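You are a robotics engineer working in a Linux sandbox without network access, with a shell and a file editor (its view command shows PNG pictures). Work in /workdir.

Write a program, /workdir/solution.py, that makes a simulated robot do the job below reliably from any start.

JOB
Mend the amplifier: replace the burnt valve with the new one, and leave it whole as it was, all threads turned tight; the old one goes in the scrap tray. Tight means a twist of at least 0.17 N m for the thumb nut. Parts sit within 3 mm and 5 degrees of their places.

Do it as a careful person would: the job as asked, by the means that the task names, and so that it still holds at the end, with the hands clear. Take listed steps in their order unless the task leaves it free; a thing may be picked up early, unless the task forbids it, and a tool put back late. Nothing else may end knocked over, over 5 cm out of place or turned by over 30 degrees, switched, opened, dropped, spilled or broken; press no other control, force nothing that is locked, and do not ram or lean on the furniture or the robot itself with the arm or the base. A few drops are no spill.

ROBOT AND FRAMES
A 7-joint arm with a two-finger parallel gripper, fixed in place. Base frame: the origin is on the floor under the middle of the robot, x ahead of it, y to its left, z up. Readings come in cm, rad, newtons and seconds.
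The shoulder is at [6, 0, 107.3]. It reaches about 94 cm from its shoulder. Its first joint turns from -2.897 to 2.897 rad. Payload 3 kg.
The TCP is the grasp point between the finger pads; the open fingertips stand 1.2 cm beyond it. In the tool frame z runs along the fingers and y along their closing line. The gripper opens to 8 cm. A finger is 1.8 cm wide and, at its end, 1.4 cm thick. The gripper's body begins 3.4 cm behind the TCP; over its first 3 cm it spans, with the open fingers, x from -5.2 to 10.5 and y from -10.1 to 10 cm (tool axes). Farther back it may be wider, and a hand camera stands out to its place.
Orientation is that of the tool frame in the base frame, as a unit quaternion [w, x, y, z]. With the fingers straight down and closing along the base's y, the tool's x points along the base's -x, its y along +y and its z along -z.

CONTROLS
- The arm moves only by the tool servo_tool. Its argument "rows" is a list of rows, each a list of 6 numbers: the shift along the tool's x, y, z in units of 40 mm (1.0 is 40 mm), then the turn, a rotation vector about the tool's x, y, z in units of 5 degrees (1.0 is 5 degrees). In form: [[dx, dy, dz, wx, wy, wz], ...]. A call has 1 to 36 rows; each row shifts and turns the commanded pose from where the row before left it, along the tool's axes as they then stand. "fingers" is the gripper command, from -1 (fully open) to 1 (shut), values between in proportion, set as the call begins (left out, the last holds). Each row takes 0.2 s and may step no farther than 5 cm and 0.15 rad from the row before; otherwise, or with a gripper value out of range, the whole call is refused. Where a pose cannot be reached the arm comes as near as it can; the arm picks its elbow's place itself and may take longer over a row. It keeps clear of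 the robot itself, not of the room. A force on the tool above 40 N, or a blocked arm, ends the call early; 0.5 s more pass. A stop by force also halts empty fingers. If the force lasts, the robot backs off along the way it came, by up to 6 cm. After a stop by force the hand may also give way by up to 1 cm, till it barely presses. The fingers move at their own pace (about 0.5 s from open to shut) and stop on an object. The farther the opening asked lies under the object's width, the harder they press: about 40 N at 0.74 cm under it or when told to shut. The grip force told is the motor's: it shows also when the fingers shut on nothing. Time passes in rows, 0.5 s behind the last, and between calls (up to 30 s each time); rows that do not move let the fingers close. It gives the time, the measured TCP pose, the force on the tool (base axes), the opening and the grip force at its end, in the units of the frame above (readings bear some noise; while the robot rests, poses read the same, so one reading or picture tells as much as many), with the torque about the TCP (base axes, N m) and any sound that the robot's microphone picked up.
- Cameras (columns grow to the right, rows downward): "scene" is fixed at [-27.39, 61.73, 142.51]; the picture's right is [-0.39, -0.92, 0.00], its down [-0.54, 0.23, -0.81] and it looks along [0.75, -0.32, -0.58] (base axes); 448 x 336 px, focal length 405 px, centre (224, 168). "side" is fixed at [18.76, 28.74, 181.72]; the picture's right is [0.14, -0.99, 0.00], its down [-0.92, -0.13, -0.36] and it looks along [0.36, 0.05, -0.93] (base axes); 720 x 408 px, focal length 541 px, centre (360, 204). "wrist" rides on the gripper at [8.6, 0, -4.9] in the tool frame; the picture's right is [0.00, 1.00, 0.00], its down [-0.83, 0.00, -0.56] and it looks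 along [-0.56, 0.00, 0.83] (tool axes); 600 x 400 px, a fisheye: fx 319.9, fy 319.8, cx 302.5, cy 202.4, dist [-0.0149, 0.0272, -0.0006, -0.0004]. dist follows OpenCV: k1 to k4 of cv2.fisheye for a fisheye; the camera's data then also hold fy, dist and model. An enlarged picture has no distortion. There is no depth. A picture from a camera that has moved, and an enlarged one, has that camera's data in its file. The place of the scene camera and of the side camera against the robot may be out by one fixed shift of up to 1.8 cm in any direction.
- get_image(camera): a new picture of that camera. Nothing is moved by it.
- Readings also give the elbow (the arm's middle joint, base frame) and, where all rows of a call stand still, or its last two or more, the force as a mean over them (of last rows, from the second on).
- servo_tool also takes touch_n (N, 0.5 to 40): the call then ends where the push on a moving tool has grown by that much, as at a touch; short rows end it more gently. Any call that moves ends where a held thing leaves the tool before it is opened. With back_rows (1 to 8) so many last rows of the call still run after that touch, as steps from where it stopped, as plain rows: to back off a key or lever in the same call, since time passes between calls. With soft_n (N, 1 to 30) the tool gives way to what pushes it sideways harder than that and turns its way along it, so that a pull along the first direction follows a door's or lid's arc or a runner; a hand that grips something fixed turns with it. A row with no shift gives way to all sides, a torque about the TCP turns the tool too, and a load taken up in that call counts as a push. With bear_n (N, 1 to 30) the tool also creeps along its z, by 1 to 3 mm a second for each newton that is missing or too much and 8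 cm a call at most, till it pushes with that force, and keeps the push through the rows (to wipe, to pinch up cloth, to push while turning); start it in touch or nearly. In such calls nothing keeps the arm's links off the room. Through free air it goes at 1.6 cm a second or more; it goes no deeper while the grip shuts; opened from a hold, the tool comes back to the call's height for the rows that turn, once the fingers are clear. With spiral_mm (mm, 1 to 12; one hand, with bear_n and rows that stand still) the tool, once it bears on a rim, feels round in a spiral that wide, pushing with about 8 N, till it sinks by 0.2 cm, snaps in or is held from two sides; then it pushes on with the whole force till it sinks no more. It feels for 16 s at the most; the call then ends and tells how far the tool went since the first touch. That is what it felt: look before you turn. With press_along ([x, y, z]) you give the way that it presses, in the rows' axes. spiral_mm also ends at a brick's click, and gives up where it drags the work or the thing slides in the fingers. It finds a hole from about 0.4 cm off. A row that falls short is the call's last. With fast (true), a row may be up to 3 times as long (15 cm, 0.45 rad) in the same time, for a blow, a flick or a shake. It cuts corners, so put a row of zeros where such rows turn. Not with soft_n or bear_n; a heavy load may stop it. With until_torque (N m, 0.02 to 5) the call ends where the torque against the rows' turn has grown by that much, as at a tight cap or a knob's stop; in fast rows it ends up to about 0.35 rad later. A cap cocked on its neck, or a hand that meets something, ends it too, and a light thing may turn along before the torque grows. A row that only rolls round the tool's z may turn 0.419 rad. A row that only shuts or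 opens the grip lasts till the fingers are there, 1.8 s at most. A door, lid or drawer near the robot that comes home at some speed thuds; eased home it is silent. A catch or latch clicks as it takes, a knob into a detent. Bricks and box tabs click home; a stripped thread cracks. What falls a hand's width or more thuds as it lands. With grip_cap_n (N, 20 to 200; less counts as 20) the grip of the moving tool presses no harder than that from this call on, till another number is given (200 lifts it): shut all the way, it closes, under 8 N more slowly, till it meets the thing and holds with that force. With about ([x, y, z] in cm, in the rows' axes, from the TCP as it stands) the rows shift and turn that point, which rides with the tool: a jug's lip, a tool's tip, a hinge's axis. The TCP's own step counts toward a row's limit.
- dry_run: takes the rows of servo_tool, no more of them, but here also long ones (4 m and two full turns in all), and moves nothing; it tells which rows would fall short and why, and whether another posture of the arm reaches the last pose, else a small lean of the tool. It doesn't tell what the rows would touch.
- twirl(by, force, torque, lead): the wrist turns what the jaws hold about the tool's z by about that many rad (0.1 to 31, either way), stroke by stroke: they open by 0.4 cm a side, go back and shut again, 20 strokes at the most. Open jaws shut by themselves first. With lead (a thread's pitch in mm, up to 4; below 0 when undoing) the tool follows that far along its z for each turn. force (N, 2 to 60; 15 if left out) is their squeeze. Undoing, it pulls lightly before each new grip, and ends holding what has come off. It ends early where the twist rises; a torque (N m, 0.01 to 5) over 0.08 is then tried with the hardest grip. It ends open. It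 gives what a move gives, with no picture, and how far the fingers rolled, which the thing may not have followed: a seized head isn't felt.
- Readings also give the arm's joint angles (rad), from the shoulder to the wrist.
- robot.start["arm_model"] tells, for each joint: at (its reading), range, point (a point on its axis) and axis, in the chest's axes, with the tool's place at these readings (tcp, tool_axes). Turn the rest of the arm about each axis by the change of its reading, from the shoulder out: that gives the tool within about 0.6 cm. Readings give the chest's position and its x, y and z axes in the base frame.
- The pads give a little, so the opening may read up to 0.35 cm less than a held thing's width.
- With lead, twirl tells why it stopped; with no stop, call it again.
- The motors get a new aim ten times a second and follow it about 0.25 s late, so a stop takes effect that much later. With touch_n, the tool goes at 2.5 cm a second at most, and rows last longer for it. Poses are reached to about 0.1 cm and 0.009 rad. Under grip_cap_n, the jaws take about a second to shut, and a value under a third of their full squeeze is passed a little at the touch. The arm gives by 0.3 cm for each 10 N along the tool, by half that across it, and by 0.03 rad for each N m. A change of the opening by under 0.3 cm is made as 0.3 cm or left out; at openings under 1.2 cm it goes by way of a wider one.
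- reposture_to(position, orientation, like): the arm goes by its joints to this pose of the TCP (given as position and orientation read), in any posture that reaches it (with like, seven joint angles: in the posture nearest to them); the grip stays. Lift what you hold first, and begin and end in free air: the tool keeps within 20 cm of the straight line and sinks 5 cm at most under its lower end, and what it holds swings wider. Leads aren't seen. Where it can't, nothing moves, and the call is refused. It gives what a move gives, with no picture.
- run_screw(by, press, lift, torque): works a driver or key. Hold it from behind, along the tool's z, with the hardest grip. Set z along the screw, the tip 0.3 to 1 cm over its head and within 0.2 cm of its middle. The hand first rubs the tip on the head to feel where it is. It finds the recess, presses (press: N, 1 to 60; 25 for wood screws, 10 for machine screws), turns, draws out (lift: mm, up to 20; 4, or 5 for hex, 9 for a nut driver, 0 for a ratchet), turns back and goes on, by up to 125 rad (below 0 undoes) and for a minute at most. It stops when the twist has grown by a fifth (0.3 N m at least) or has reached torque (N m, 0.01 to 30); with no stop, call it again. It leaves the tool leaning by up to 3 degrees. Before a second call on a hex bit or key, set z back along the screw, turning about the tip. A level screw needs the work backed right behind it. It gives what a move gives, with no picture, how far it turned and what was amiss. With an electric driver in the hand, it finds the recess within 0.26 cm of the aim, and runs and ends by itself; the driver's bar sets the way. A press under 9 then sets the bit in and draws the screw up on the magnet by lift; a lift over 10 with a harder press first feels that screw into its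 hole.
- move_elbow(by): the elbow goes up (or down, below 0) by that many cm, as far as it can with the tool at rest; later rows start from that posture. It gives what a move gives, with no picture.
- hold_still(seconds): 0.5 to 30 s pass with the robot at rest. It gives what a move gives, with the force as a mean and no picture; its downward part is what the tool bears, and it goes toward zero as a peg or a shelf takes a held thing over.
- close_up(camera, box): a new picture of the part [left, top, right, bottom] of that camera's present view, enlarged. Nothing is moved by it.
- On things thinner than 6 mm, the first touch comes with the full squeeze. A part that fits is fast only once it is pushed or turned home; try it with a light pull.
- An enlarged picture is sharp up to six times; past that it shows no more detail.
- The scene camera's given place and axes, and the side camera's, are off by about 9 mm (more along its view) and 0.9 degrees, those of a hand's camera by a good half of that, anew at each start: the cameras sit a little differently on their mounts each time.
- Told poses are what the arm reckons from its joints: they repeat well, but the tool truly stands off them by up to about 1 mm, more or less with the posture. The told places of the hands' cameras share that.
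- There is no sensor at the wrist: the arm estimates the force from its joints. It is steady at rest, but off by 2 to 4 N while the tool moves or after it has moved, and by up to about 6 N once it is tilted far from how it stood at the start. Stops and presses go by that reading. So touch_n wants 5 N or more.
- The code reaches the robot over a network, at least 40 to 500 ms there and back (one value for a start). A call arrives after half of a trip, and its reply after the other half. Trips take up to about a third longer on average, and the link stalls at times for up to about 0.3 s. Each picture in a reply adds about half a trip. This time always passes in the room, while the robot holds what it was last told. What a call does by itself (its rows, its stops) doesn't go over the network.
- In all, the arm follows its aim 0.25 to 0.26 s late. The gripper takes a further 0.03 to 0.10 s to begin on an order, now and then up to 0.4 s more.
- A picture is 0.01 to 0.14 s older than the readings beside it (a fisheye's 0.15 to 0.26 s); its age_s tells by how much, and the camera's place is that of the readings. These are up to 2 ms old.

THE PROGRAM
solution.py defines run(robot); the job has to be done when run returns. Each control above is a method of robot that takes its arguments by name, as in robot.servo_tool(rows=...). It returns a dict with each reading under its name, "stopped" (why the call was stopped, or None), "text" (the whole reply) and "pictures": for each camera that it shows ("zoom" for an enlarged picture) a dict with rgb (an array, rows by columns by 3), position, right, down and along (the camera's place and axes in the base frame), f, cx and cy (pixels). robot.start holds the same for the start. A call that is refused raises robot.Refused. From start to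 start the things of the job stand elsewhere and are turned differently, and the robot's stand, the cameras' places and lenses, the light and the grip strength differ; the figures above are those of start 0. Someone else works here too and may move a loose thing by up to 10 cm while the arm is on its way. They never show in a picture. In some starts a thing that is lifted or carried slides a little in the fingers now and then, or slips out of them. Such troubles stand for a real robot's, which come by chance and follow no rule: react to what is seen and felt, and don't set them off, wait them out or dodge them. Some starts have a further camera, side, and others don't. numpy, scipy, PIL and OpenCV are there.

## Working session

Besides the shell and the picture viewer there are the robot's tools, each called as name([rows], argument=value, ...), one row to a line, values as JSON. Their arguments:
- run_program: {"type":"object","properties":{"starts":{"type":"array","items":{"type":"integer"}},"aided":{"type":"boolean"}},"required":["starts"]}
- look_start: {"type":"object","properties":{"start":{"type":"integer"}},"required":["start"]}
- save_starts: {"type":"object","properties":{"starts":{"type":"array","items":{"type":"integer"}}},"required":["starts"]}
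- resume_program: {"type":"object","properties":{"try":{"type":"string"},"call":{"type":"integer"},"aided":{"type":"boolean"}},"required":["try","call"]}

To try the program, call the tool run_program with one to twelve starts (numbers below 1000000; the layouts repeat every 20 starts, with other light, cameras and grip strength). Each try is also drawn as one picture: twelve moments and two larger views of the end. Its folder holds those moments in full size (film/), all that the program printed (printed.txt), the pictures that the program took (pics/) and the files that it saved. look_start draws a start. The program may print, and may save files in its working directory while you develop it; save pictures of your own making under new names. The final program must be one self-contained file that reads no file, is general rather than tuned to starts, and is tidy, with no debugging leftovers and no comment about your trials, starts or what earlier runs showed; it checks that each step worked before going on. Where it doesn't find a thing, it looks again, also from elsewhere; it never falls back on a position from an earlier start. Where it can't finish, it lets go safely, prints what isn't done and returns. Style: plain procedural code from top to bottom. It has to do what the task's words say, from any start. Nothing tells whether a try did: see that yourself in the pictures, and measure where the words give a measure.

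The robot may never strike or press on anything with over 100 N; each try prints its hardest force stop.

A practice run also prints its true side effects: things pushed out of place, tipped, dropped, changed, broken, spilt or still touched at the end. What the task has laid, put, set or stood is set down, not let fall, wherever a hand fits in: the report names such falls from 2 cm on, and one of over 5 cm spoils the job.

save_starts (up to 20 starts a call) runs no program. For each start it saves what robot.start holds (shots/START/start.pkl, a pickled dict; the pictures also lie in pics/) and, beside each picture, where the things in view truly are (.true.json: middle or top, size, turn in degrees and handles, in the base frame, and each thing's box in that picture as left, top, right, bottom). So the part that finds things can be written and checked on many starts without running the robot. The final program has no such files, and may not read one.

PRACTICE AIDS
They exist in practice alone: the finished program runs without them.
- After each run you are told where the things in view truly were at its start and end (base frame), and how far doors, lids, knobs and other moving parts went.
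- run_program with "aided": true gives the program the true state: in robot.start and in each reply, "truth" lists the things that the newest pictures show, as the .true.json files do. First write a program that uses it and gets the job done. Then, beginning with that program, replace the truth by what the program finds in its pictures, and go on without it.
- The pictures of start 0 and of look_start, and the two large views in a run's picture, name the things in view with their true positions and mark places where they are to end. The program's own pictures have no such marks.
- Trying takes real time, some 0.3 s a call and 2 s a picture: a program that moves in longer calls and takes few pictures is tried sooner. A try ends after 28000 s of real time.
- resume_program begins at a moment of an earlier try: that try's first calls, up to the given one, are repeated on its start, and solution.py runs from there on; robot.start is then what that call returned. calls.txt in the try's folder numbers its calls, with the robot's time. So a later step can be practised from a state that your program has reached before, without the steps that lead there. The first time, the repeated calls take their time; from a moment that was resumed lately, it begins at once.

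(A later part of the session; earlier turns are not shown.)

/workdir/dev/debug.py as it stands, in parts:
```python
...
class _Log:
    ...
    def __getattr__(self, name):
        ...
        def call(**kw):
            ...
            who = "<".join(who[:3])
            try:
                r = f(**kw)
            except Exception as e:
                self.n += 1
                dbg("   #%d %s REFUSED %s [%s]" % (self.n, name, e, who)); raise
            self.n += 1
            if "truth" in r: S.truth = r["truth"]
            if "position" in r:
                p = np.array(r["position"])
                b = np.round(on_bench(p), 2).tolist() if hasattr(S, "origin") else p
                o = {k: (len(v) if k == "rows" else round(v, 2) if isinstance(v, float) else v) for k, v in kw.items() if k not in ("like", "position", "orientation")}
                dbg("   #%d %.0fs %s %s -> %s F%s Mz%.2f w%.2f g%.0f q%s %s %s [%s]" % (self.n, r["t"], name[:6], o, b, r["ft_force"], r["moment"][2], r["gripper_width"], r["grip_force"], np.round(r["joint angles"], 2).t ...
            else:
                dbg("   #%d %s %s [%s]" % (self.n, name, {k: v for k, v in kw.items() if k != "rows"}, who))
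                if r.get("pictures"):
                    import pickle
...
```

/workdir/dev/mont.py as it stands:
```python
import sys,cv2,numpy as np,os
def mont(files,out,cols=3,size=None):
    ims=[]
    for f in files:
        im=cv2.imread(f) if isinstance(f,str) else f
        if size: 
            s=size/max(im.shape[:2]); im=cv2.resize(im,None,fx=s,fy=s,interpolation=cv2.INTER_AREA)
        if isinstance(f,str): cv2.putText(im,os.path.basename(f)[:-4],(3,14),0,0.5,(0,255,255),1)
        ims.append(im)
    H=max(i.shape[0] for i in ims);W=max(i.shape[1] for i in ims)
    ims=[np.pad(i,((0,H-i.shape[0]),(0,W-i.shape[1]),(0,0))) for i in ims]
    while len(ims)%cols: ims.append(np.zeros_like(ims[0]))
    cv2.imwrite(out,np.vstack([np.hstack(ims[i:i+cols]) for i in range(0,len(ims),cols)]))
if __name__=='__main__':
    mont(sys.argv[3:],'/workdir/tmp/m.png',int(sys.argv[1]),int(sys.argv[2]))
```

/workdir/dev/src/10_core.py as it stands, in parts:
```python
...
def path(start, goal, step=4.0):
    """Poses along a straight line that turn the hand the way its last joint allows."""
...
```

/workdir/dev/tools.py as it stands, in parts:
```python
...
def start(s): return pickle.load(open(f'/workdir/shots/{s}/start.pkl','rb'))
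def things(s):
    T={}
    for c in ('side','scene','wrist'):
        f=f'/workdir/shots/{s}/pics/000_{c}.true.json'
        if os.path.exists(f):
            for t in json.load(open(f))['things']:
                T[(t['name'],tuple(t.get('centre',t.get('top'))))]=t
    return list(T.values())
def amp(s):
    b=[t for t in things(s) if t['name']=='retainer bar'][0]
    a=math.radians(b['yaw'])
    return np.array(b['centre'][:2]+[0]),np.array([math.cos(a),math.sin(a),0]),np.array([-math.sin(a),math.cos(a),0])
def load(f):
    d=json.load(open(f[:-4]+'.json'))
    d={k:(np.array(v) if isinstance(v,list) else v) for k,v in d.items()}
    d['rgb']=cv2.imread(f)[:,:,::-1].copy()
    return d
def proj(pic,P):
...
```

run_program(starts=[2,3,4,5,6,7,8,9,10], aided=true)

```text
start 2: the program ran to its end; ended at 34 s after 22 calls; force stops 0; side effects: none; picture: runs/018_start2/film.png
truly, at the start (base frame, cm): retainer bar middle [63.9, 22.1, 88.4], turned -45.0 degrees; valve middle [61.3, 24.7, 83.2], turned -45.0 degrees; valve middle [53.3, 15.8, 75.5], turned -43.0 degrees; thumb nut middle [57.3, 28.6, 89.5], turned -45.0 degrees; thumb nut middle [70.4, 15.6, 89.5], turned -45.0 degrees; burnt valve middle [66.4, 19.6, 83.2], turned -45.0 degrees; scrap tray top [81.5, 3.0, 74.4], turned -45.0 degrees
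truly, at the end (base frame, cm): retainer bar middle [63.9, 22.1, 88.4], turned -45.0 degrees; valve middle [61.3, 24.7, 83.2], turned -45.0 degrees; valve middle [53.3, 15.8, 75.5], turned -43.0 degrees; thumb nut middle [57.3, 28.6, 89.5], turned -45.0 degrees; thumb nut middle [70.4, 15.6, 89.5], turned -45.0 degrees; burnt valve middle [66.4, 19.6, 83.2], turned -45.0 degrees; scrap tray top [81.5, 3.0, 74.4], turned -45.0 degrees; valve amplifier middle [66.2, 24.5, 82.1], turned -45.0 degrees; valve holder middle [43.3, 37.0, 75.1], turned -45.0 degrees; scrap tray middle [81.5, 3.0, 75.5], turned -45.0 degrees; amplifier leaflet middle [79.4, 48.6, 87.3], turned -63.0 degrees

start 3: the program ran to its end; ended at 32 s after 22 calls; force stops 0; side effects: none; picture: runs/018_start3/film.png
truly, at the start (base frame, cm): retainer bar middle [56.8, 29.2, 88.4], turned -45.0 degrees; valve middle [54.2, 31.7, 83.2], turned -45.0 degrees; valve middle [38.5, 52.5, 75.5], turned -93.0 degrees; thumb nut middle [50.3, 35.7, 89.5], turned -45.0 degrees; thumb nut middle [63.3, 22.7, 89.5], turned -45.0 degrees; burnt valve middle [59.3, 26.7, 83.2], turned -45.0 degrees; scrap tray top [74.5, 10.1, 74.4], turned -45.0 degrees; valve holder middle [36.3, 44.1, 75.1], turned -45.0 degrees
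truly, at the end (base frame, cm): retainer bar middle [56.8, 29.2, 88.4], turned -45.0 degrees; valve middle [54.2, 31.7, 83.2], turned -45.0 degrees; valve middle [38.5, 52.5, 75.5], turned -93.0 degrees; thumb nut middle [50.3, 35.7, 89.5], turned -45.0 degrees; thumb nut middle [63.3, 22.7, 89.5], turned -45.0 degrees; burnt valve middle [59.3, 26.7, 83.2], turned -45.0 degrees; scrap tray top [74.5, 10.1, 74.4], turned -45.0 degrees; valve holder middle [36.3, 44.1, 75.1], turned -45.0 degrees; valve amplifier middle [59.1, 31.5, 82.1], turned -45.0 degrees; knurled bushing middle [13.7, 58.7, 74.4], turned -45.0 degrees; knurled bushing middle [10.0, 55.0, 74.4], turned -45.0 degrees; knurled bushing middle [10.0, 62.4, 74.4], turned -45.0 degrees; knurled bushing middle [6.4, 58.7, 74.4], turned -45.0 degrees

start 4: the program ran to its end; ended at 34 s after 22 calls; force stops 0; side effects: none; picture: runs/018_start4/film.png
truly, at the start (base frame, cm): retainer bar middle [49.7, 29.2, 88.4], turned -45.0 degrees; valve middle [47.2, 31.7, 83.2], turned -45.0 degrees; valve middle [33.6, 47.6, 75.5], turned 55.0 degrees; thumb nut middle [43.2, 35.7, 89.5], turned -45.0 degrees; thumb nut middle [56.2, 22.7, 89.5], turned -45.0 degrees; burnt valve middle [52.3, 26.7, 83.2], turned -45.0 degrees; scrap tray top [67.4, 10.1, 74.4], turned -45.0 degrees; valve amplifier middle [52.0, 31.5, 82.1], turned -45.0 degrees; scrap tray middle [67.4, 10.1, 75.5], turned -45.0 degrees
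truly, at the end (base frame, cm): retainer bar middle [49.7, 29.2, 88.4], turned -45.0 degrees; valve middle [47.2, 31.7, 83.2], turned -45.0 degrees; valve middle [33.6, 47.6, 75.5], turned 55.0 degrees; thumb nut middle [43.2, 35.7, 89.5], turned -45.0 degrees; thumb nut middle [56.2, 22.7, 89.5], turned -45.0 degrees; burnt valve middle [52.3, 26.7, 83.2], turned -45.0 degrees; scrap tray top [67.4, 10.1, 74.4], turned -45.0 degrees; valve holder middle [29.2, 44.1, 75.1], turned -45.0 degrees; valve amplifier middle [52.0, 31.5, 82.1], turned -45.0 degrees; knurled bushing middle [6.6, 58.7, 74.4], turned -45.0 degrees; amplifier leaflet middle [72.7, 43.4, 87.3], turned -52.0 degrees; knurled bushing middle [3.0, 55.0, 74.4], turned -45.0 degrees; knurled bushing middle [3.0, 62.4, 74.4], turned -45.0 degrees; knurled bushing middle [-0.7, 58.7, 74.4], turned -45.0 degrees

start 5: the program ran to its end; ended at 30 s after 22 calls; force stops 0; side effects: none; picture: runs/018_start5/film.png
truly, at the start (base frame, cm): retainer bar middle [36.3, -49.7, 88.4], turned -135.0 degrees; valve middle [38.8, -47.2, 83.2], turned -135.0 degrees; valve middle [58.4, -35.4, 75.5], turned -165.0 degrees; thumb nut middle [42.8, -43.2, 89.5], turned -135.0 degrees; thumb nut middle [29.8, -56.2, 89.5], turned -135.0 degrees; burnt valve middle [33.7, -52.3, 83.2], turned -135.0 degrees; scrap tray top [17.2, -67.4, 74.4], turned -135.0 degrees
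truly, at the end (base frame, cm): retainer bar middle [36.3, -49.7, 88.4], turned -135.0 degrees; valve middle [38.8, -47.2, 83.2], turned -135.0 degrees; valve middle [58.4, -35.4, 75.5], turned -165.0 degrees; thumb nut middle [42.8, -43.2, 89.5], turned -135.0 degrees; thumb nut middle [29.8, -56.2, 89.5], turned -135.0 degrees; burnt valve middle [33.7, -52.3, 83.2], turned -135.0 degrees; scrap tray top [17.2, -67.4, 74.4], turned -135.0 degrees; valve holder middle [51.1, -29.2, 75.1], turned -135.0 degrees; valve amplifier middle [38.6, -52.0, 82.1], turned -135.0 degrees; knurled bushing middle [65.8, -6.6, 74.4], turned -135.0 degrees; amplifier leaflet middle [48.3, -74.6, 87.3], turned -134.0 degrees; knurled bushing middle [62.1, -3.0, 74.4], turned -135.0 degrees; knurled bushing middle [69.4, -3.0, 74.4], turned -135.0 degrees

start 6: the program ran to its end; ended at 30 s after 22 calls; force stops 0; side effects: none; picture: runs/018_start6/film.png
truly, at the start (base frame, cm): retainer bar middle [49.7, 29.2, 88.4], turned -45.0 degrees; valve middle [47.2, 31.7, 83.2], turned -45.0 degrees; valve middle [27.2, 32.0, 75.5], turned -171.0 degrees; thumb nut middle [43.2, 35.7, 89.5], turned -45.0 degrees; thumb nut middle [56.2, 22.7, 89.5], turned -45.0 degrees; burnt valve middle [52.3, 26.7, 83.2], turned -45.0 degrees; scrap tray top [67.4, 10.1, 74.4], turned -45.0 degrees; valve amplifier middle [52.0, 31.5, 82.1], turned -45.0 degrees; valve holder middle [29.2, 44.1, 75.1], turned -45.0 degrees; amplifier leaflet middle [75.9, 44.4, 87.3], turned -52.0 degrees
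truly, at the end (base frame, cm): retainer bar middle [49.7, 29.2, 88.4], turned -45.0 degrees; valve middle [47.2, 31.7, 83.2], turned -45.0 degrees; valve middle [27.2, 32.0, 75.5], turned -171.0 degrees; thumb nut middle [43.2, 35.7, 89.5], turned -45.0 degrees; thumb nut middle [56.2, 22.7, 89.5], turned -45.0 degrees; burnt valve middle [52.3, 26.7, 83.2], turned -45.0 degrees; scrap tray top [67.4, 10.1, 74.4], turned -45.0 degrees; valve holder middle [29.2, 44.1, 75.1], turned -45.0 degrees; valve amplifier middle [52.0, 31.5, 82.1], turned -45.0 degrees; knurled bushing middle [6.6, 58.7, 74.4], turned -45.0 degrees; knurled bushing middle [3.0, 55.0, 74.4], turned -45.0 degrees

start 7: the program ran to its end; ended at 33 s after 22 calls; force stops 0; side effects: none; picture: runs/018_start7/film.png
truly, at the start (base frame, cm): retainer bar middle [39.8, -60.3, 88.4], turned -135.0 degrees; valve middle [42.4, -57.8, 83.2], turned -135.0 degrees; valve middle [53.4, -39.2, 75.5], turned 72.0 degrees; thumb nut middle [46.3, -53.8, 89.5], turned -135.0 degrees; thumb nut middle [33.3, -66.8, 89.5], turned -135.0 degrees; burnt valve middle [37.3, -62.9, 83.2], turned -135.0 degrees; scrap tray top [20.7, -78.0, 74.4], turned -135.0 degrees; valve amplifier middle [42.1, -62.6, 82.1], turned -135.0 degrees; valve holder middle [55.4, -34.0, 75.1], turned -150.0 degrees
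truly, at the end (base frame, cm): retainer bar middle [39.8, -60.3, 88.4], turned -135.0 degrees; valve middle [42.4, -57.8, 83.2], turned -135.0 degrees; valve middle [53.4, -39.2, 75.5], turned 72.0 degrees; thumb nut middle [46.3, -53.8, 89.5], turned -135.0 degrees; thumb nut middle [33.3, -66.8, 89.5], turned -135.0 degrees; burnt valve middle [37.3, -62.9, 83.2], turned -135.0 degrees; scrap tray top [20.7, -78.0, 74.4], turned -135.0 degrees; valve holder middle [55.4, -34.0, 75.1], turned -150.0 degrees; valve amplifier middle [42.1, -62.6, 82.1], turned -135.0 degrees; knurled bushing middle [69.3, -17.3, 74.4], turned -135.0 degrees; knurled bushing middle [65.6, -13.6, 74.4], turned -135.0 degrees; knurled bushing middle [73.0, -13.6, 74.4], turned -135.0 degrees; knurled bushing middle [69.3, -9.9, 74.4], turned -135.0 degrees

start 8: the program ran to its end; ended at 34 s after 22 calls; force stops 0; side effects: none; picture: runs/018_start8/film.png
truly, at the start (base frame, cm): retainer bar middle [67.4, 18.6, 88.4], turned -45.0 degrees; valve middle [64.8, 21.1, 83.2], turned -45.0 degrees; valve middle [57.8, 36.9, 75.5], turned -169.0 degrees; thumb nut middle [60.9, 25.1, 89.5], turned -45.0 degrees; thumb nut middle [73.9, 12.1, 89.5], turned -45.0 degrees; burnt valve middle [69.9, 16.1, 83.2], turned -45.0 degrees; scrap tray top [85.1, -0.5, 74.4], turned -45.0 degrees; knurled bushing middle [24.3, 48.1, 74.4], turned -45.0 degrees; knurled bushing middle [20.6, 44.4, 74.4], turned -45.0 degrees; knurled bushing middle [20.6, 51.8, 74.4], turned -45.0 degrees; knurled bushing middle [17.0, 48.1, 74.4], turned -45.0 degrees; bone nut middle [13.6, 54.7, 75.1], turned 45.0 degrees; valve holder middle [46.9, 33.4, 75.1], turned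 -45.0 degrees
truly, at the end (base frame, cm): retainer bar middle [67.4, 18.6, 88.4], turned -45.0 degrees; valve middle [64.8, 21.1, 83.2], turned -45.0 degrees; valve middle [57.8, 36.9, 75.5], turned -169.0 degrees; thumb nut middle [60.9, 25.1, 89.5], turned -45.0 degrees; thumb nut middle [73.9, 12.1, 89.5], turned -45.0 degrees; burnt valve middle [69.9, 16.1, 83.2], turned -45.0 degrees; scrap tray top [85.1, -0.5, 74.4], turned -45.0 degrees; valve holder middle [46.9, 33.4, 75.1], turned -45.0 degrees; valve amplifier middle [69.7, 20.9, 82.1], turned -45.0 degrees; amplifier leaflet middle [82.7, 46.6, 87.3], turned -25.0 degrees; knurled bushing middle [24.3, 48.1, 74.4], turned -45.0 degrees

start 9: the program ran to its end; ended at 31 s after 22 calls; force stops 0; side effects: none; picture: runs/018_start9/film.png
truly, at the start (base frame, cm): retainer bar middle [63.9, 43.3, 88.4], turned -45.0 degrees; valve middle [61.3, 45.9, 83.2], turned -45.0 degrees; valve middle [43.5, 46.1, 75.5], turned -20.0 degrees; thumb nut middle [57.4, 49.8, 89.5], turned -45.0 degrees; thumb nut middle [70.4, 36.8, 89.5], turned -45.0 degrees; burnt valve middle [66.4, 40.8, 83.2], turned -45.0 degrees; scrap tray top [81.5, 24.2, 74.4], turned -45.0 degrees
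truly, at the end (base frame, cm): retainer bar middle [63.9, 43.3, 88.4], turned -45.0 degrees; valve middle [61.3, 45.9, 83.2], turned -45.0 degrees; valve middle [43.5, 46.1, 75.5], turned -20.0 degrees; thumb nut middle [57.4, 49.8, 89.5], turned -45.0 degrees; thumb nut middle [70.4, 36.8, 89.5], turned -45.0 degrees; burnt valve middle [66.4, 40.8, 83.2], turned -45.0 degrees; scrap tray top [81.5, 24.2, 74.4], turned -45.0 degrees; valve holder middle [47.7, 42.8, 75.1], turned -6.0 degrees; valve amplifier middle [66.2, 45.7, 82.1], turned -45.0 degrees; knurled bushing middle [20.8, 72.8, 74.4], turned -45.0 degrees; knurled bushing middle [17.1, 69.2, 74.4], turned -45.0 degrees

start 10: the program ran to its end; ended at 30 s after 22 calls; force stops 0; side effects: none; picture: runs/018_start10/film.png
truly, at the start (base frame, cm): retainer bar middle [56.8, 29.2, 88.4], turned -45.0 degrees; valve middle [54.2, 31.7, 83.2], turned -45.0 degrees; valve middle [36.2, 29.5, 75.5], turned -60.0 degrees; thumb nut middle [50.3, 35.7, 89.5], turned -45.0 degrees; thumb nut middle [63.3, 22.7, 89.5], turned -45.0 degrees; burnt valve middle [59.3, 26.7, 83.2], turned -45.0 degrees; scrap tray top [74.5, 10.1, 74.4], turned -45.0 degrees
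truly, at the end (base frame, cm): retainer bar middle [56.8, 29.2, 88.4], turned -45.0 degrees; valve middle [54.2, 31.7, 83.2], turned -45.0 degrees; valve middle [36.2, 29.5, 75.5], turned -60.0 degrees; thumb nut middle [50.3, 35.7, 89.5], turned -45.0 degrees; thumb nut middle [63.3, 22.7, 89.5], turned -45.0 degrees; burnt valve middle [59.3, 26.7, 83.2], turned -45.0 degrees; scrap tray top [74.5, 10.1, 74.4], turned -45.0 degrees; valve holder middle [32.2, 34.2, 75.1], turned -49.0 degrees; valve amplifier middle [59.1, 31.5, 82.1], turned -45.0 degrees; knurled bushing middle [13.7, 58.7, 74.4], turned -45.0 degrees; knurled bushing middle [10.0, 55.0, 74.4], turned -45.0 degrees
```

run_program(starts=[11,12,13,14,15,16,17,18,19], aided=true)

```text
start 11: the program ran to its end; ended at 33 s after 22 calls; force stops 0; side effects: none; picture: runs/019_start11/film.png
truly, at the start (base frame, cm): retainer bar middle [56.8, 22.1, 88.4], turned -45.0 degrees; valve middle [54.2, 24.7, 83.2], turned -45.0 degrees; valve middle [38.0, 48.0, 75.5], turned -58.0 degrees; thumb nut middle [50.3, 28.6, 89.5], turned -45.0 degrees; thumb nut middle [63.3, 15.6, 89.5], turned -45.0 degrees; burnt valve middle [59.3, 19.6, 83.2], turned -45.0 degrees; scrap tray top [74.5, 3.0, 74.4], turned -45.0 degrees
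truly, at the end (base frame, cm): retainer bar middle [56.8, 22.1, 88.4], turned -45.0 degrees; valve middle [54.2, 24.7, 83.2], turned -45.0 degrees; valve middle [38.0, 48.0, 75.5], turned -58.0 degrees; thumb nut middle [50.3, 28.6, 89.5], turned -45.0 degrees; thumb nut middle [63.3, 15.6, 89.5], turned -45.0 degrees; burnt valve middle [59.3, 19.6, 83.2], turned -45.0 degrees; scrap tray top [74.5, 3.0, 74.4], turned -45.0 degrees; valve holder middle [42.6, 45.0, 75.1], turned -71.0 degrees; knurled bushing middle [13.7, 51.6, 74.4], turned -45.0 degrees; valve amplifier middle [59.1, 24.5, 82.1], turned -45.0 degrees; knurled bushing middle [10.1, 47.9, 74.4], turned -45.0 degrees; knurled bushing middle [10.1, 55.3, 74.4], turned -45.0 degrees; amplifier leaflet middle [76.8, 40.0, 87.3], turned -48.0 degrees; knurled bushing middle [6.4, 51.6, 74.4], turned -45.0 degrees; bone nut middle [3.1, 58.2, 75.1], turned 45.0 degrees

start 12: the program ran to its end; ended at 31 s after 22 calls; force stops 0; side effects: none; picture: runs/019_start12/film.png
truly, at the start (base frame, cm): retainer bar middle [63.9, 43.3, 88.4], turned -45.0 degrees; valve middle [61.3, 45.9, 83.2], turned -45.0 degrees; valve middle [40.8, 62.2, 75.5], turned 21.0 degrees; thumb nut middle [57.3, 49.9, 89.5], turned -45.0 degrees; thumb nut middle [70.4, 36.8, 89.5], turned -45.0 degrees; burnt valve middle [66.4, 40.8, 83.2], turned -45.0 degrees; scrap tray top [81.5, 24.3, 74.4], turned -45.0 degrees
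truly, at the end (base frame, cm): retainer bar middle [63.9, 43.3, 88.4], turned -45.0 degrees; valve middle [61.3, 45.9, 83.2], turned -45.0 degrees; valve middle [40.8, 62.2, 75.5], turned 21.0 degrees; thumb nut middle [57.3, 49.9, 89.5], turned -45.0 degrees; thumb nut middle [70.4, 36.8, 89.5], turned -45.0 degrees; burnt valve middle [66.4, 40.8, 83.2], turned -45.0 degrees; scrap tray top [81.5, 24.3, 74.4], turned -45.0 degrees; valve holder middle [46.5, 56.7, 75.1], turned -60.0 degrees; knurled bushing middle [20.8, 72.8, 74.4], turned -45.0 degrees; knurled bushing middle [17.1, 69.2, 74.4], turned -45.0 degrees; valve amplifier middle [66.2, 45.7, 82.1], turned -45.0 degrees; knurled bushing middle [17.1, 76.5, 74.4], turned -45.0 degrees; knurled bushing middle [13.4, 72.8, 74.4], turned -45.0 degrees; bone nut middle [10.1, 79.4, 75.1], turned 45.0 degrees

start 13: the program ran to its end; ended at 36 s after 22 calls; force stops 0; side effects: none; picture: runs/019_start13/film.png
truly, at the start (base frame, cm): retainer bar middle [53.2, 39.8, 88.4], turned -45.0 degrees; valve middle [50.7, 42.4, 83.2], turned -45.0 degrees; valve middle [45.5, 58.2, 75.5], turned -33.0 degrees; thumb nut middle [46.7, 46.3, 89.5], turned -45.0 degrees; thumb nut middle [59.8, 33.3, 89.5], turned -45.0 degrees; burnt valve middle [55.8, 37.3, 83.2], turned -45.0 degrees; scrap tray top [70.9, 20.7, 74.4], turned -45.0 degrees; knurled bushing middle [6.5, 65.6, 74.4], turned -45.0 degrees
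truly, at the end (base frame, cm): retainer bar middle [53.2, 39.8, 88.4], turned -45.0 degrees; valve middle [50.7, 42.4, 83.2], turned -45.0 degrees; valve middle [45.5, 58.2, 75.5], turned -33.0 degrees; thumb nut middle [46.7, 46.3, 89.5], turned -45.0 degrees; thumb nut middle [59.8, 33.3, 89.5], turned -45.0 degrees; burnt valve middle [55.8, 37.3, 83.2], turned -45.0 degrees; scrap tray top [70.9, 20.7, 74.4], turned -45.0 degrees; amplifier leaflet middle [65.3, 63.8, 87.3], turned -43.0 degrees; valve amplifier middle [55.6, 42.1, 82.1], turned -45.0 degrees; valve holder middle [32.7, 54.7, 75.1], turned -45.0 degrees

start 14: the program ran to its end; ended at 31 s after 22 calls; force stops 0; side effects: none; picture: runs/019_start14/film.png
truly, at the start (base frame, cm): retainer bar middle [67.4, 25.7, 88.4], turned -45.0 degrees; valve middle [64.8, 28.2, 83.2], turned -45.0 degrees; valve middle [44.8, 34.1, 75.5], turned 118.0 degrees; thumb nut middle [60.9, 32.2, 89.5], turned -45.0 degrees; thumb nut middle [73.9, 19.1, 89.5], turned -45.0 degrees; burnt valve middle [69.9, 23.1, 83.2], turned -45.0 degrees; scrap tray top [85.1, 6.6, 74.4], turned -45.0 degrees
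truly, at the end (base frame, cm): retainer bar middle [67.4, 25.7, 88.4], turned -45.0 degrees; valve middle [64.8, 28.2, 83.2], turned -45.0 degrees; valve middle [44.8, 34.1, 75.5], turned 118.0 degrees; thumb nut middle [60.9, 32.2, 89.5], turned -45.0 degrees; thumb nut middle [73.9, 19.1, 89.5], turned -45.0 degrees; burnt valve middle [69.9, 23.1, 83.2], turned -45.0 degrees; scrap tray top [85.1, 6.6, 74.4], turned -45.0 degrees; valve holder middle [48.6, 27.2, 75.1], turned -41.0 degrees; valve amplifier middle [69.7, 28.0, 82.1], turned -45.0 degrees; knurled bushing middle [24.3, 55.1, 74.4], turned -45.0 degrees; knurled bushing middle [20.7, 51.5, 74.4], turned -45.0 degrees; amplifier leaflet middle [82.5, 48.9, 87.3], turned -44.0 degrees; knurled bushing middle [20.7, 58.8, 74.4], turned -45.0 degrees; knurled bushing middle [17.0, 55.2, 74.4], turned -45.0 degrees

start 15: the program ran to its end; ended at 31 s after 22 calls; force stops 0; side effects: none; picture: runs/019_start15/film.png
truly, at the start (base frame, cm): retainer bar middle [70.9, 36.3, 88.4], turned -45.0 degrees; valve middle [68.4, 38.8, 83.2], turned -45.0 degrees; valve middle [42.9, 57.0, 75.5], turned 29.0 degrees; thumb nut middle [64.4, 42.8, 89.5], turned -45.0 degrees; thumb nut middle [77.4, 29.8, 89.5], turned -45.0 degrees; burnt valve middle [73.5, 33.7, 83.2], turned -45.0 degrees; scrap tray top [88.6, 17.2, 74.4], turned -45.0 degrees
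truly, at the end (base frame, cm): retainer bar middle [70.9, 36.3, 88.4], turned -45.0 degrees; valve middle [68.4, 38.8, 83.2], turned -45.0 degrees; valve middle [42.9, 57.0, 75.5], turned 29.0 degrees; thumb nut middle [64.4, 42.8, 89.5], turned -45.0 degrees; thumb nut middle [77.4, 29.8, 89.5], turned -45.0 degrees; burnt valve middle [73.5, 33.7, 83.2], turned -45.0 degrees; scrap tray top [88.6, 17.2, 74.4], turned -45.0 degrees; valve holder middle [50.4, 51.1, 75.1], turned -45.0 degrees; knurled bushing middle [27.9, 65.8, 74.4], turned -45.0 degrees; knurled bushing middle [24.2, 62.1, 74.4], turned -45.0 degrees; knurled bushing middle [24.2, 69.4, 74.4], turned -45.0 degrees; knurled bushing middle [20.5, 65.8, 74.4], turned -45.0 degrees; bone nut middle [17.2, 72.3, 75.1], turned 45.0 degrees; valve amplifier middle [73.3, 38.6, 82.1], turned -45.0 degrees; amplifier leaflet middle [86.8, 61.5, 87.3], turned -38.0 degrees

start 16: the program ran to its end; ended at 32 s after 22 calls; force stops 0; side effects: none; picture: runs/019_start16/film.png
truly, at the start (base frame, cm): retainer bar middle [56.8, 43.3, 88.4], turned -45.0 degrees; valve middle [54.2, 45.9, 83.2], turned -45.0 degrees; valve middle [47.0, 60.3, 75.5], turned -12.0 degrees; thumb nut middle [50.3, 49.9, 89.5], turned -45.0 degrees; thumb nut middle [63.3, 36.8, 89.5], turned -45.0 degrees; burnt valve middle [59.3, 40.8, 83.2], turned -45.0 degrees; scrap tray top [74.5, 24.3, 74.4], turned -45.0 degrees
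truly, at the end (base frame, cm): retainer bar middle [56.8, 43.3, 88.4], turned -45.0 degrees; valve middle [54.2, 45.9, 83.2], turned -45.0 degrees; valve middle [47.0, 60.3, 75.5], turned -12.0 degrees; thumb nut middle [50.3, 49.9, 89.5], turned -45.0 degrees; thumb nut middle [63.3, 36.8, 89.5], turned -45.0 degrees; burnt valve middle [59.3, 40.8, 83.2], turned -45.0 degrees; scrap tray top [74.5, 24.3, 74.4], turned -45.0 degrees; valve holder middle [36.3, 58.2, 75.1], turned -45.0 degrees; valve amplifier middle [59.1, 45.7, 82.1], turned -45.0 degrees; amplifier leaflet middle [71.8, 71.8, 87.3], turned -46.0 degrees; knurled bushing middle [13.7, 72.8, 74.4], turned -45.0 degrees; knurled bushing middle [10.0, 69.2, 74.4], turned -45.0 degrees

start 17: the program ran to its end; ended at 31 s after 22 calls; force stops 0; side effects: none; picture: runs/019_start17/film.png
truly, at the start (base frame, cm): retainer bar middle [60.3, 39.8, 88.4], turned -45.0 degrees; valve middle [57.8, 42.3, 83.2], turned -45.0 degrees; valve middle [37.9, 47.2, 75.5], turned -120.0 degrees; thumb nut middle [53.8, 46.3, 89.5], turned -45.0 degrees; thumb nut middle [66.8, 33.3, 89.5], turned -45.0 degrees; burnt valve middle [62.9, 37.3, 83.2], turned -45.0 degrees; scrap tray top [78.0, 20.7, 74.4], turned -45.0 degrees
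truly, at the end (base frame, cm): retainer bar middle [60.3, 39.8, 88.4], turned -45.0 degrees; valve middle [57.8, 42.3, 83.2], turned -45.0 degrees; valve middle [37.9, 47.2, 75.5], turned -120.0 degrees; thumb nut middle [53.8, 46.3, 89.5], turned -45.0 degrees; thumb nut middle [66.8, 33.3, 89.5], turned -45.0 degrees; burnt valve middle [62.9, 37.3, 83.2], turned -45.0 degrees; scrap tray top [78.0, 20.7, 74.4], turned -45.0 degrees; valve holder middle [39.8, 54.7, 75.1], turned -45.0 degrees; valve amplifier middle [62.7, 42.1, 82.1], turned -45.0 degrees; knurled bushing middle [17.3, 69.3, 74.4], turned -45.0 degrees; knurled bushing middle [13.6, 65.6, 74.4], turned -45.0 degrees; knurled bushing middle [13.6, 73.0, 74.4], turned -45.0 degrees; amplifier leaflet middle [74.9, 70.2, 87.3], turned -44.0 degrees; knurled bushing middle [9.9, 69.3, 74.4], turned -45.0 degrees

start 18: the program ran to its end; ended at 38 s after 22 calls; force stops 0; side effects: none; picture: runs/019_start18/film.png
truly, at the start (base frame, cm): retainer bar middle [60.8, -14.5, 88.4], turned -90.0 degrees; valve middle [60.8, -10.9, 83.2], turned -90.0 degrees; valve middle [58.6, 4.0, 75.5], turned 89.0 degrees; thumb nut middle [60.8, -5.3, 89.5], turned -90.0 degrees; thumb nut middle [60.8, -23.7, 89.5], turned -90.0 degrees; burnt valve middle [60.8, -18.1, 83.2], turned -90.0 degrees; scrap tray top [59.8, -40.5, 74.4], turned -90.0 degrees
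truly, at the end (base frame, cm): retainer bar middle [60.8, -14.5, 88.4], turned -90.0 degrees; valve middle [60.8, -10.9, 83.2], turned -90.0 degrees; valve middle [58.6, 4.0, 75.5], turned 89.0 degrees; thumb nut middle [60.8, -5.3, 89.5], turned -90.0 degrees; thumb nut middle [60.8, -23.7, 89.5], turned -90.0 degrees; burnt valve middle [60.8, -18.1, 83.2], turned -90.0 degrees; scrap tray top [59.8, -40.5, 74.4], turned -90.0 degrees; valve holder middle [56.8, 10.5, 75.1], turned -90.0 degrees; valve amplifier middle [64.1, -14.5, 82.1], turned -90.0 degrees; amplifier leaflet middle [88.7, -19.0, 87.3], turned -98.0 degrees; knurled bushing middle [51.2, 36.8, 74.4], turned -90.0 degrees; knurled bushing middle [46.0, 36.8, 74.4], turned -90.0 degrees

start 19: the program ran to its end; ended at 32 s after 22 calls; force stops 0; side effects: none; picture: runs/019_start19/film.png
truly, at the start (base frame, cm): retainer bar middle [25.7, -67.4, 88.4], turned -135.0 degrees; valve middle [28.2, -64.8, 83.2], turned -135.0 degrees; valve middle [41.7, -55.2, 75.5], turned 123.0 degrees; thumb nut middle [32.2, -60.9, 89.5], turned -135.0 degrees; thumb nut middle [19.2, -73.9, 89.5], turned -135.0 degrees; burnt valve middle [23.1, -69.9, 83.2], turned -135.0 degrees; scrap tray top [6.6, -85.1, 74.4], turned -135.0 degrees
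truly, at the end (base frame, cm): retainer bar middle [25.7, -67.4, 88.4], turned -135.0 degrees; valve middle [28.2, -64.8, 83.2], turned -135.0 degrees; valve middle [41.7, -55.2, 75.5], turned 123.0 degrees; thumb nut middle [32.2, -60.9, 89.5], turned -135.0 degrees; thumb nut middle [19.2, -73.9, 89.5], turned -135.0 degrees; burnt valve middle [23.1, -69.9, 83.2], turned -135.0 degrees; scrap tray top [6.6, -85.1, 74.4], turned -135.0 degrees; valve holder middle [40.5, -46.9, 75.1], turned -135.0 degrees; valve amplifier middle [28.0, -69.7, 82.1], turned -135.0 degrees; amplifier leaflet middle [47.2, -90.8, 87.3], turned -151.0 degrees; knurled bushing middle [55.2, -24.3, 74.4], turned -135.0 degrees; knurled bushing middle [51.5, -20.6, 74.4], turned -135.0 degrees
```

save_starts(starts=[20,21,22,23,24,25,26,27,28,29,30,31,32,33,34,35,36,37,38,39])

```text
shots/20: start.pkl, pics/000_scene.true.json, pics/000_wrist.true.json, pics/000_side.true.json
shots/21: start.pkl, pics/000_scene.true.json, pics/000_wrist.true.json, pics/000_side.true.json
shots/22: start.pkl, pics/000_scene.true.json, pics/000_wrist.true.json, pics/000_side.true.json
shots/23: start.pkl, pics/000_scene.true.json, pics/000_wrist.true.json, pics/000_side.true.json
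shots/24: start.pkl, pics/000_scene.true.json, pics/000_wrist.true.json, pics/000_side.true.json
shots/25: start.pkl, pics/000_scene.true.json, pics/000_wrist.true.json, pics/000_side.true.json
shots/26: start.pkl, pics/000_scene.true.json, pics/000_wrist.true.json, pics/000_side.true.json
shots/27: start.pkl, pics/000_scene.true.json, pics/000_wrist.true.json, pics/000_side.true.json
shots/28: start.pkl, pics/000_scene.true.json, pics/000_wrist.true.json, pics/000_side.true.json
shots/29: start.pkl, pics/000_scene.true.json, pics/000_wrist.true.json, pics/000_side.true.json
shots/30: start.pkl, pics/000_scene.true.json, pics/000_wrist.true.json, pics/000_side.true.json
shots/31: start.pkl, pics/000_scene.true.json, pics/000_wrist.true.json, pics/000_side.true.json
shots/32: start.pkl, pics/000_scene.true.json, pics/000_wrist.true.json, pics/000_side.true.json
shots/33: start.pkl, pics/000_scene.true.json, pics/000_wrist.true.json, pics/000_side.true.json
shots/34: start.pkl, pics/000_scene.true.json, pics/000_wrist.true.json, pics/000_side.true.json
shots/35: start.pkl, pics/000_scene.true.json, pics/000_wrist.true.json, pics/000_side.true.json
shots/36: start.pkl, pics/000_scene.true.json, pics/000_wrist.true.json, pics/000_side.true.json
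shots/37: start.pkl, pics/000_scene.true.json, pics/000_wrist.true.json, pics/000_side.true.json
shots/38: start.pkl, pics/000_scene.true.json, pics/000_wrist.true.json, pics/000_side.true.json
shots/39: start.pkl, pics/000_scene.true.json, pics/000_wrist.true.json, pics/000_side.true.json
```

```bash
cd /workdir && cat > dev/lib.py <<'EOF'
import pickle,glob,numpy as np,cv2,math,sys,os,re,importlib.util,types
sys.path.insert(0,'/workdir/dev')
import tools
from mont import mont
def loadp(f):
    p,st=pickle.load(open(f,'rb')); p['rgb']=cv2.imdecode(np.frombuffer(p['rgb'],np.uint8),1); return p,st
def survey(s): return sorted(glob.glob(f'/workdir/runs/01[789]_start{s}/p0*.pkl'))
def sol(files=None):
    m=types.ModuleType('sol'); src=''.join(open(f).read() for f in (files or sorted(glob.glob('/workdir/dev/src/*.py'))))
    m.dbg=lambda *a:None
    exec(compile(src,'sol','exec'),m.__dict__); return m
def bgr(a): return np.ascontiguousarray(a[:,:,::-1])
EOF
python3 - <<'EOF'
import sys; sys.path.insert(0,'dev')
from lib import *
for s in range(20):
    o,u,v=tools.amp(s); yaw=math.degrees(math.atan2(u[1],u[0]))
    def b(t): 
        d=np.array(t['centre'])-o; return '(%5.1f %5.1f %4.0f)'%(d@u,d@v,(t['yaw']-yaw+180)%360-180)
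    row='%2d '%s
    for T in (tools.things(s),tools.things(s+20),sum([loadp(f)[1]['truth'] for f in survey(s)[::-1]],[])):
        for n in ('valve','valve holder'):
            c=[t for t in T if t['name']==n and 'centre' in t and (n!='valve' or t['tilt']>45)]
            row+= b(c[0]) if c else ' '*18
        row+=' | '
    c=[t for t in tools.things(s) if t['name']=='scrap tray' and 'centre' in t]
    st=tools.start(s); d=np.array([6,0,0])-o
    print(row,b(c[0]) if c else '', 'sh(%.0f %.0f)'%(d@u,d@v), 'side' in st['pictures'], 'side' in tools.start(s+20)['pictures'])
EOF
```

```text
 0 (-35.2  -3.8  149)                   | (-35.2  -3.8  149)                   | (-35.2  -3.8  149)(-25.0  -4.0    0) |   sh(-5 -62) True True
 1 (-17.5 -12.0  -12)                   | (-17.5 -12.0  -12)(-25.0  -4.0    0) | (-17.5 -12.0  -12)(-25.0  -4.0    0) |   sh(-14 -52) True True
 2 ( -3.0 -12.0    2)                   | ( -3.0 -12.0    2)                   | ( -3.0 -12.0    2)(-25.1  -4.0    0) |   sh(-25 -57) True True
 3 (-29.4   3.5  -48)(-25.0  -4.0    0) | (-29.4   3.5  -48)(-25.0  -4.0    0) | (-29.4   3.5  -48)(-25.0  -4.0    0) |   sh(-15 -57) True True
 4 (-24.4   1.6  100)                   | (-24.4   1.6  100)(-25.0  -4.0    0) | (-24.4   1.6  100)(-25.0  -4.0    0) |  ( 26.0  -1.0    0) sh(-10 -52) True True
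 5 (-25.7   5.5  -30)                   | (-25.7   5.5  -30)                   | (-25.7   5.5  -30)(-25.0  -4.0    0) |   sh(-14 -57) True True
 6 (-17.9 -13.9 -126)(-25.0  -4.0    0) | (-17.9 -13.9 -126)(-25.0  -4.0    0) | (-17.9 -13.9 -126)(-25.0  -4.0    0) |   sh(-10 -52) True True
 7 (-24.5  -5.3 -153)(-29.6  -7.6  -15) | (-24.5  -5.3 -153)                   | (-24.5  -5.3 -153)(-29.6  -7.6  -15) |   sh(-19 -67) True True
 8 (-19.7   6.2 -124)(-25.0  -4.0    0) | (-19.7   6.2 -124)                   | (-19.7   6.2 -124)(-25.0  -4.0    0) |   sh(-30 -57) True True
 9 (-16.4 -12.4   25)                   | (-16.4 -12.4   25)                   | (-16.4 -12.4   25)(-11.1 -11.8   39) |   sh(-10 -72) True True
10 (-14.8 -14.4  -15)                   | (-14.8 -14.4  -15)(-20.9 -13.9   -4) | (-14.8 -14.4  -15)(-20.9 -13.9   -4) |   sh(-15 -57) True True
11 (-31.6   5.0  -13)                   | (-31.6   5.0  -13)                   | (-31.6   5.0  -13)(-26.2   6.2  -26) |   sh(-20 -52) True True
12 (-29.7  -3.0   66)                   | (-29.7  -3.0   66)                   | (-29.7  -3.0   66)(-21.8  -2.8  -15) |   sh(-10 -72) True True
13 (-18.5   7.6   12)                   | (-18.5   7.6   12)(-25.0  -3.9    0) | (-18.5   7.6   12)(-25.0  -4.0    0) |   sh(-5 -62) True True
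14 (-21.9 -10.0  163)                   | (-21.9 -10.0  163)                   | (-21.9 -10.0  163)(-14.4 -12.2    4) |   sh(-25 -62) True True
15 (-34.4  -5.2   74)                   | (-34.4  -5.2   74)(-25.0  -4.0    0) | (-34.4  -5.2   74)(-25.0  -4.0    0) |   sh(-20 -72) True True
16 (-19.0   5.1   33)                   | (-19.0   5.1   33)                   | (-19.0   5.1   33)(-25.0  -4.0    0) |   sh(-5 -67) True True
17 (-21.1 -10.6  -75)                   | (-21.1 -10.6  -75)                   | (-21.1 -10.6  -75)(-25.0  -4.0    0) |   sh(-10 -67) True True
18 (-18.5  -2.2  179)                   | (-18.5  -2.2  179)                   | (-18.5  -2.2  179)(-25.0  -4.0    0) |   sh(-15 -55) True True
19 (-19.9   2.7 -102)                   | (-19.9   2.7 -102)                   | (-19.9   2.7 -102)(-25.0  -4.0    0) |   sh(-34 -62) True True
```

```bash
cd /workdir && python3 - <<'EOF'
import sys; sys.path.insert(0,'dev')
from lib import *
ims=[]
for s in range(20):
    p,st=loadp(survey(s)[-1]); im=bgr(p['rgb']); cv2.putText(im,str(s),(5,30),0,1,(0,255,255),2); ims.append(im)
mont(ims,'tmp/m.png',4,480)
EOF
```

```text
(no output)
```

View /workdir/tmp/m.png

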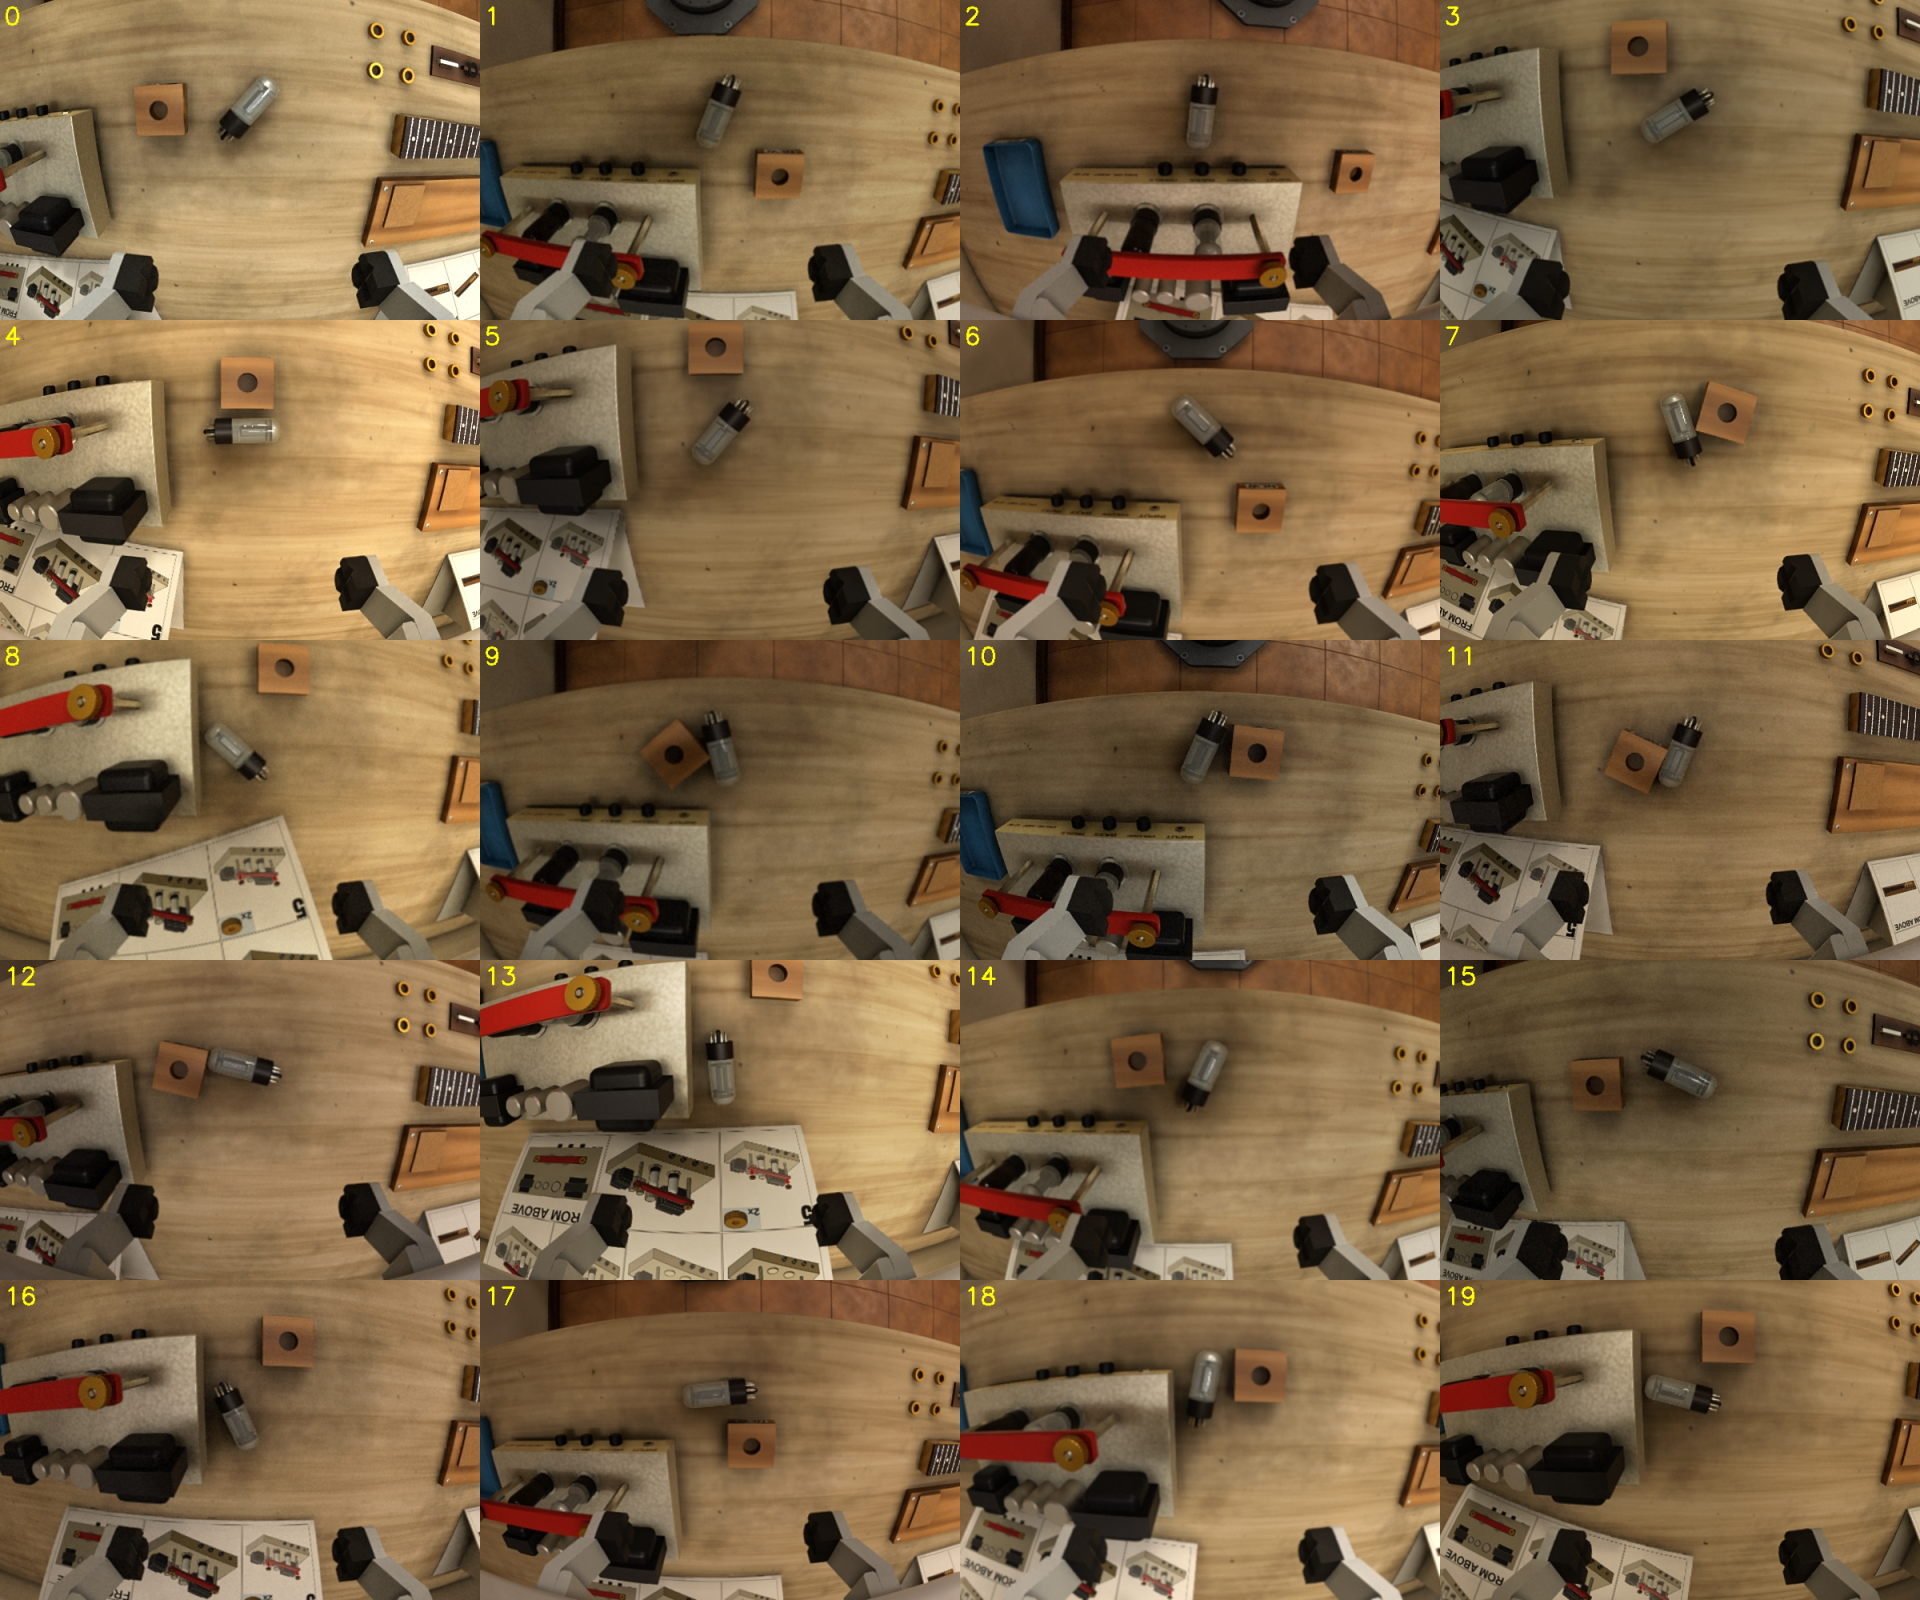

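```bash
cd /workdir && python3 - <<'EOF'
import sys; sys.path.insert(0,'dev')
from lib import *
ims=[]
for s in list(range(0,20))+[21,25,27,39]:
    st=tools.start(s); o,u,v=tools.amp(s); p=st['pictures']['scene']; p={k:(np.array(x) if isinstance(x,list) else x) for k,x in p.items()}
    c=tools.proj(p,o+[0,0,88.4]).astype(int); im=np.pad(bgr(p['rgb']),((60,60),(60,60),(0,0)))[c[1]+15:c[1]+105,c[0]:c[0]+120]
    im=cv2.resize(im,None,fx=2,fy=2); cv2.putText(im,str(s),(5,20),0,.7,(0,255,255),2); ims.append(im)
for s in (1,4,9,15):
  for f in survey(s)[1:7]:
    p,st=loadp(f); n=[t for t in st['truth'] if t['name']=='thumb nut']
    n=min(n,key=lambda t:np.linalg.norm(t['centre']-p['position']))
    c=tools.proj(p,np.array(n['centre'])).astype(int); im=np.pad(bgr(p['rgb']),((60,60),(60,60),(0,0)))[c[1]+15:c[1]+105,c[0]:c[0]+120]
    ims.append(cv2.resize(im,None,fx=2,fy=2,interpolation=cv2.INTER_CUBIC))
mont(ims,'tmp/m.png',6)
EOF
```

```text
(no output)
```

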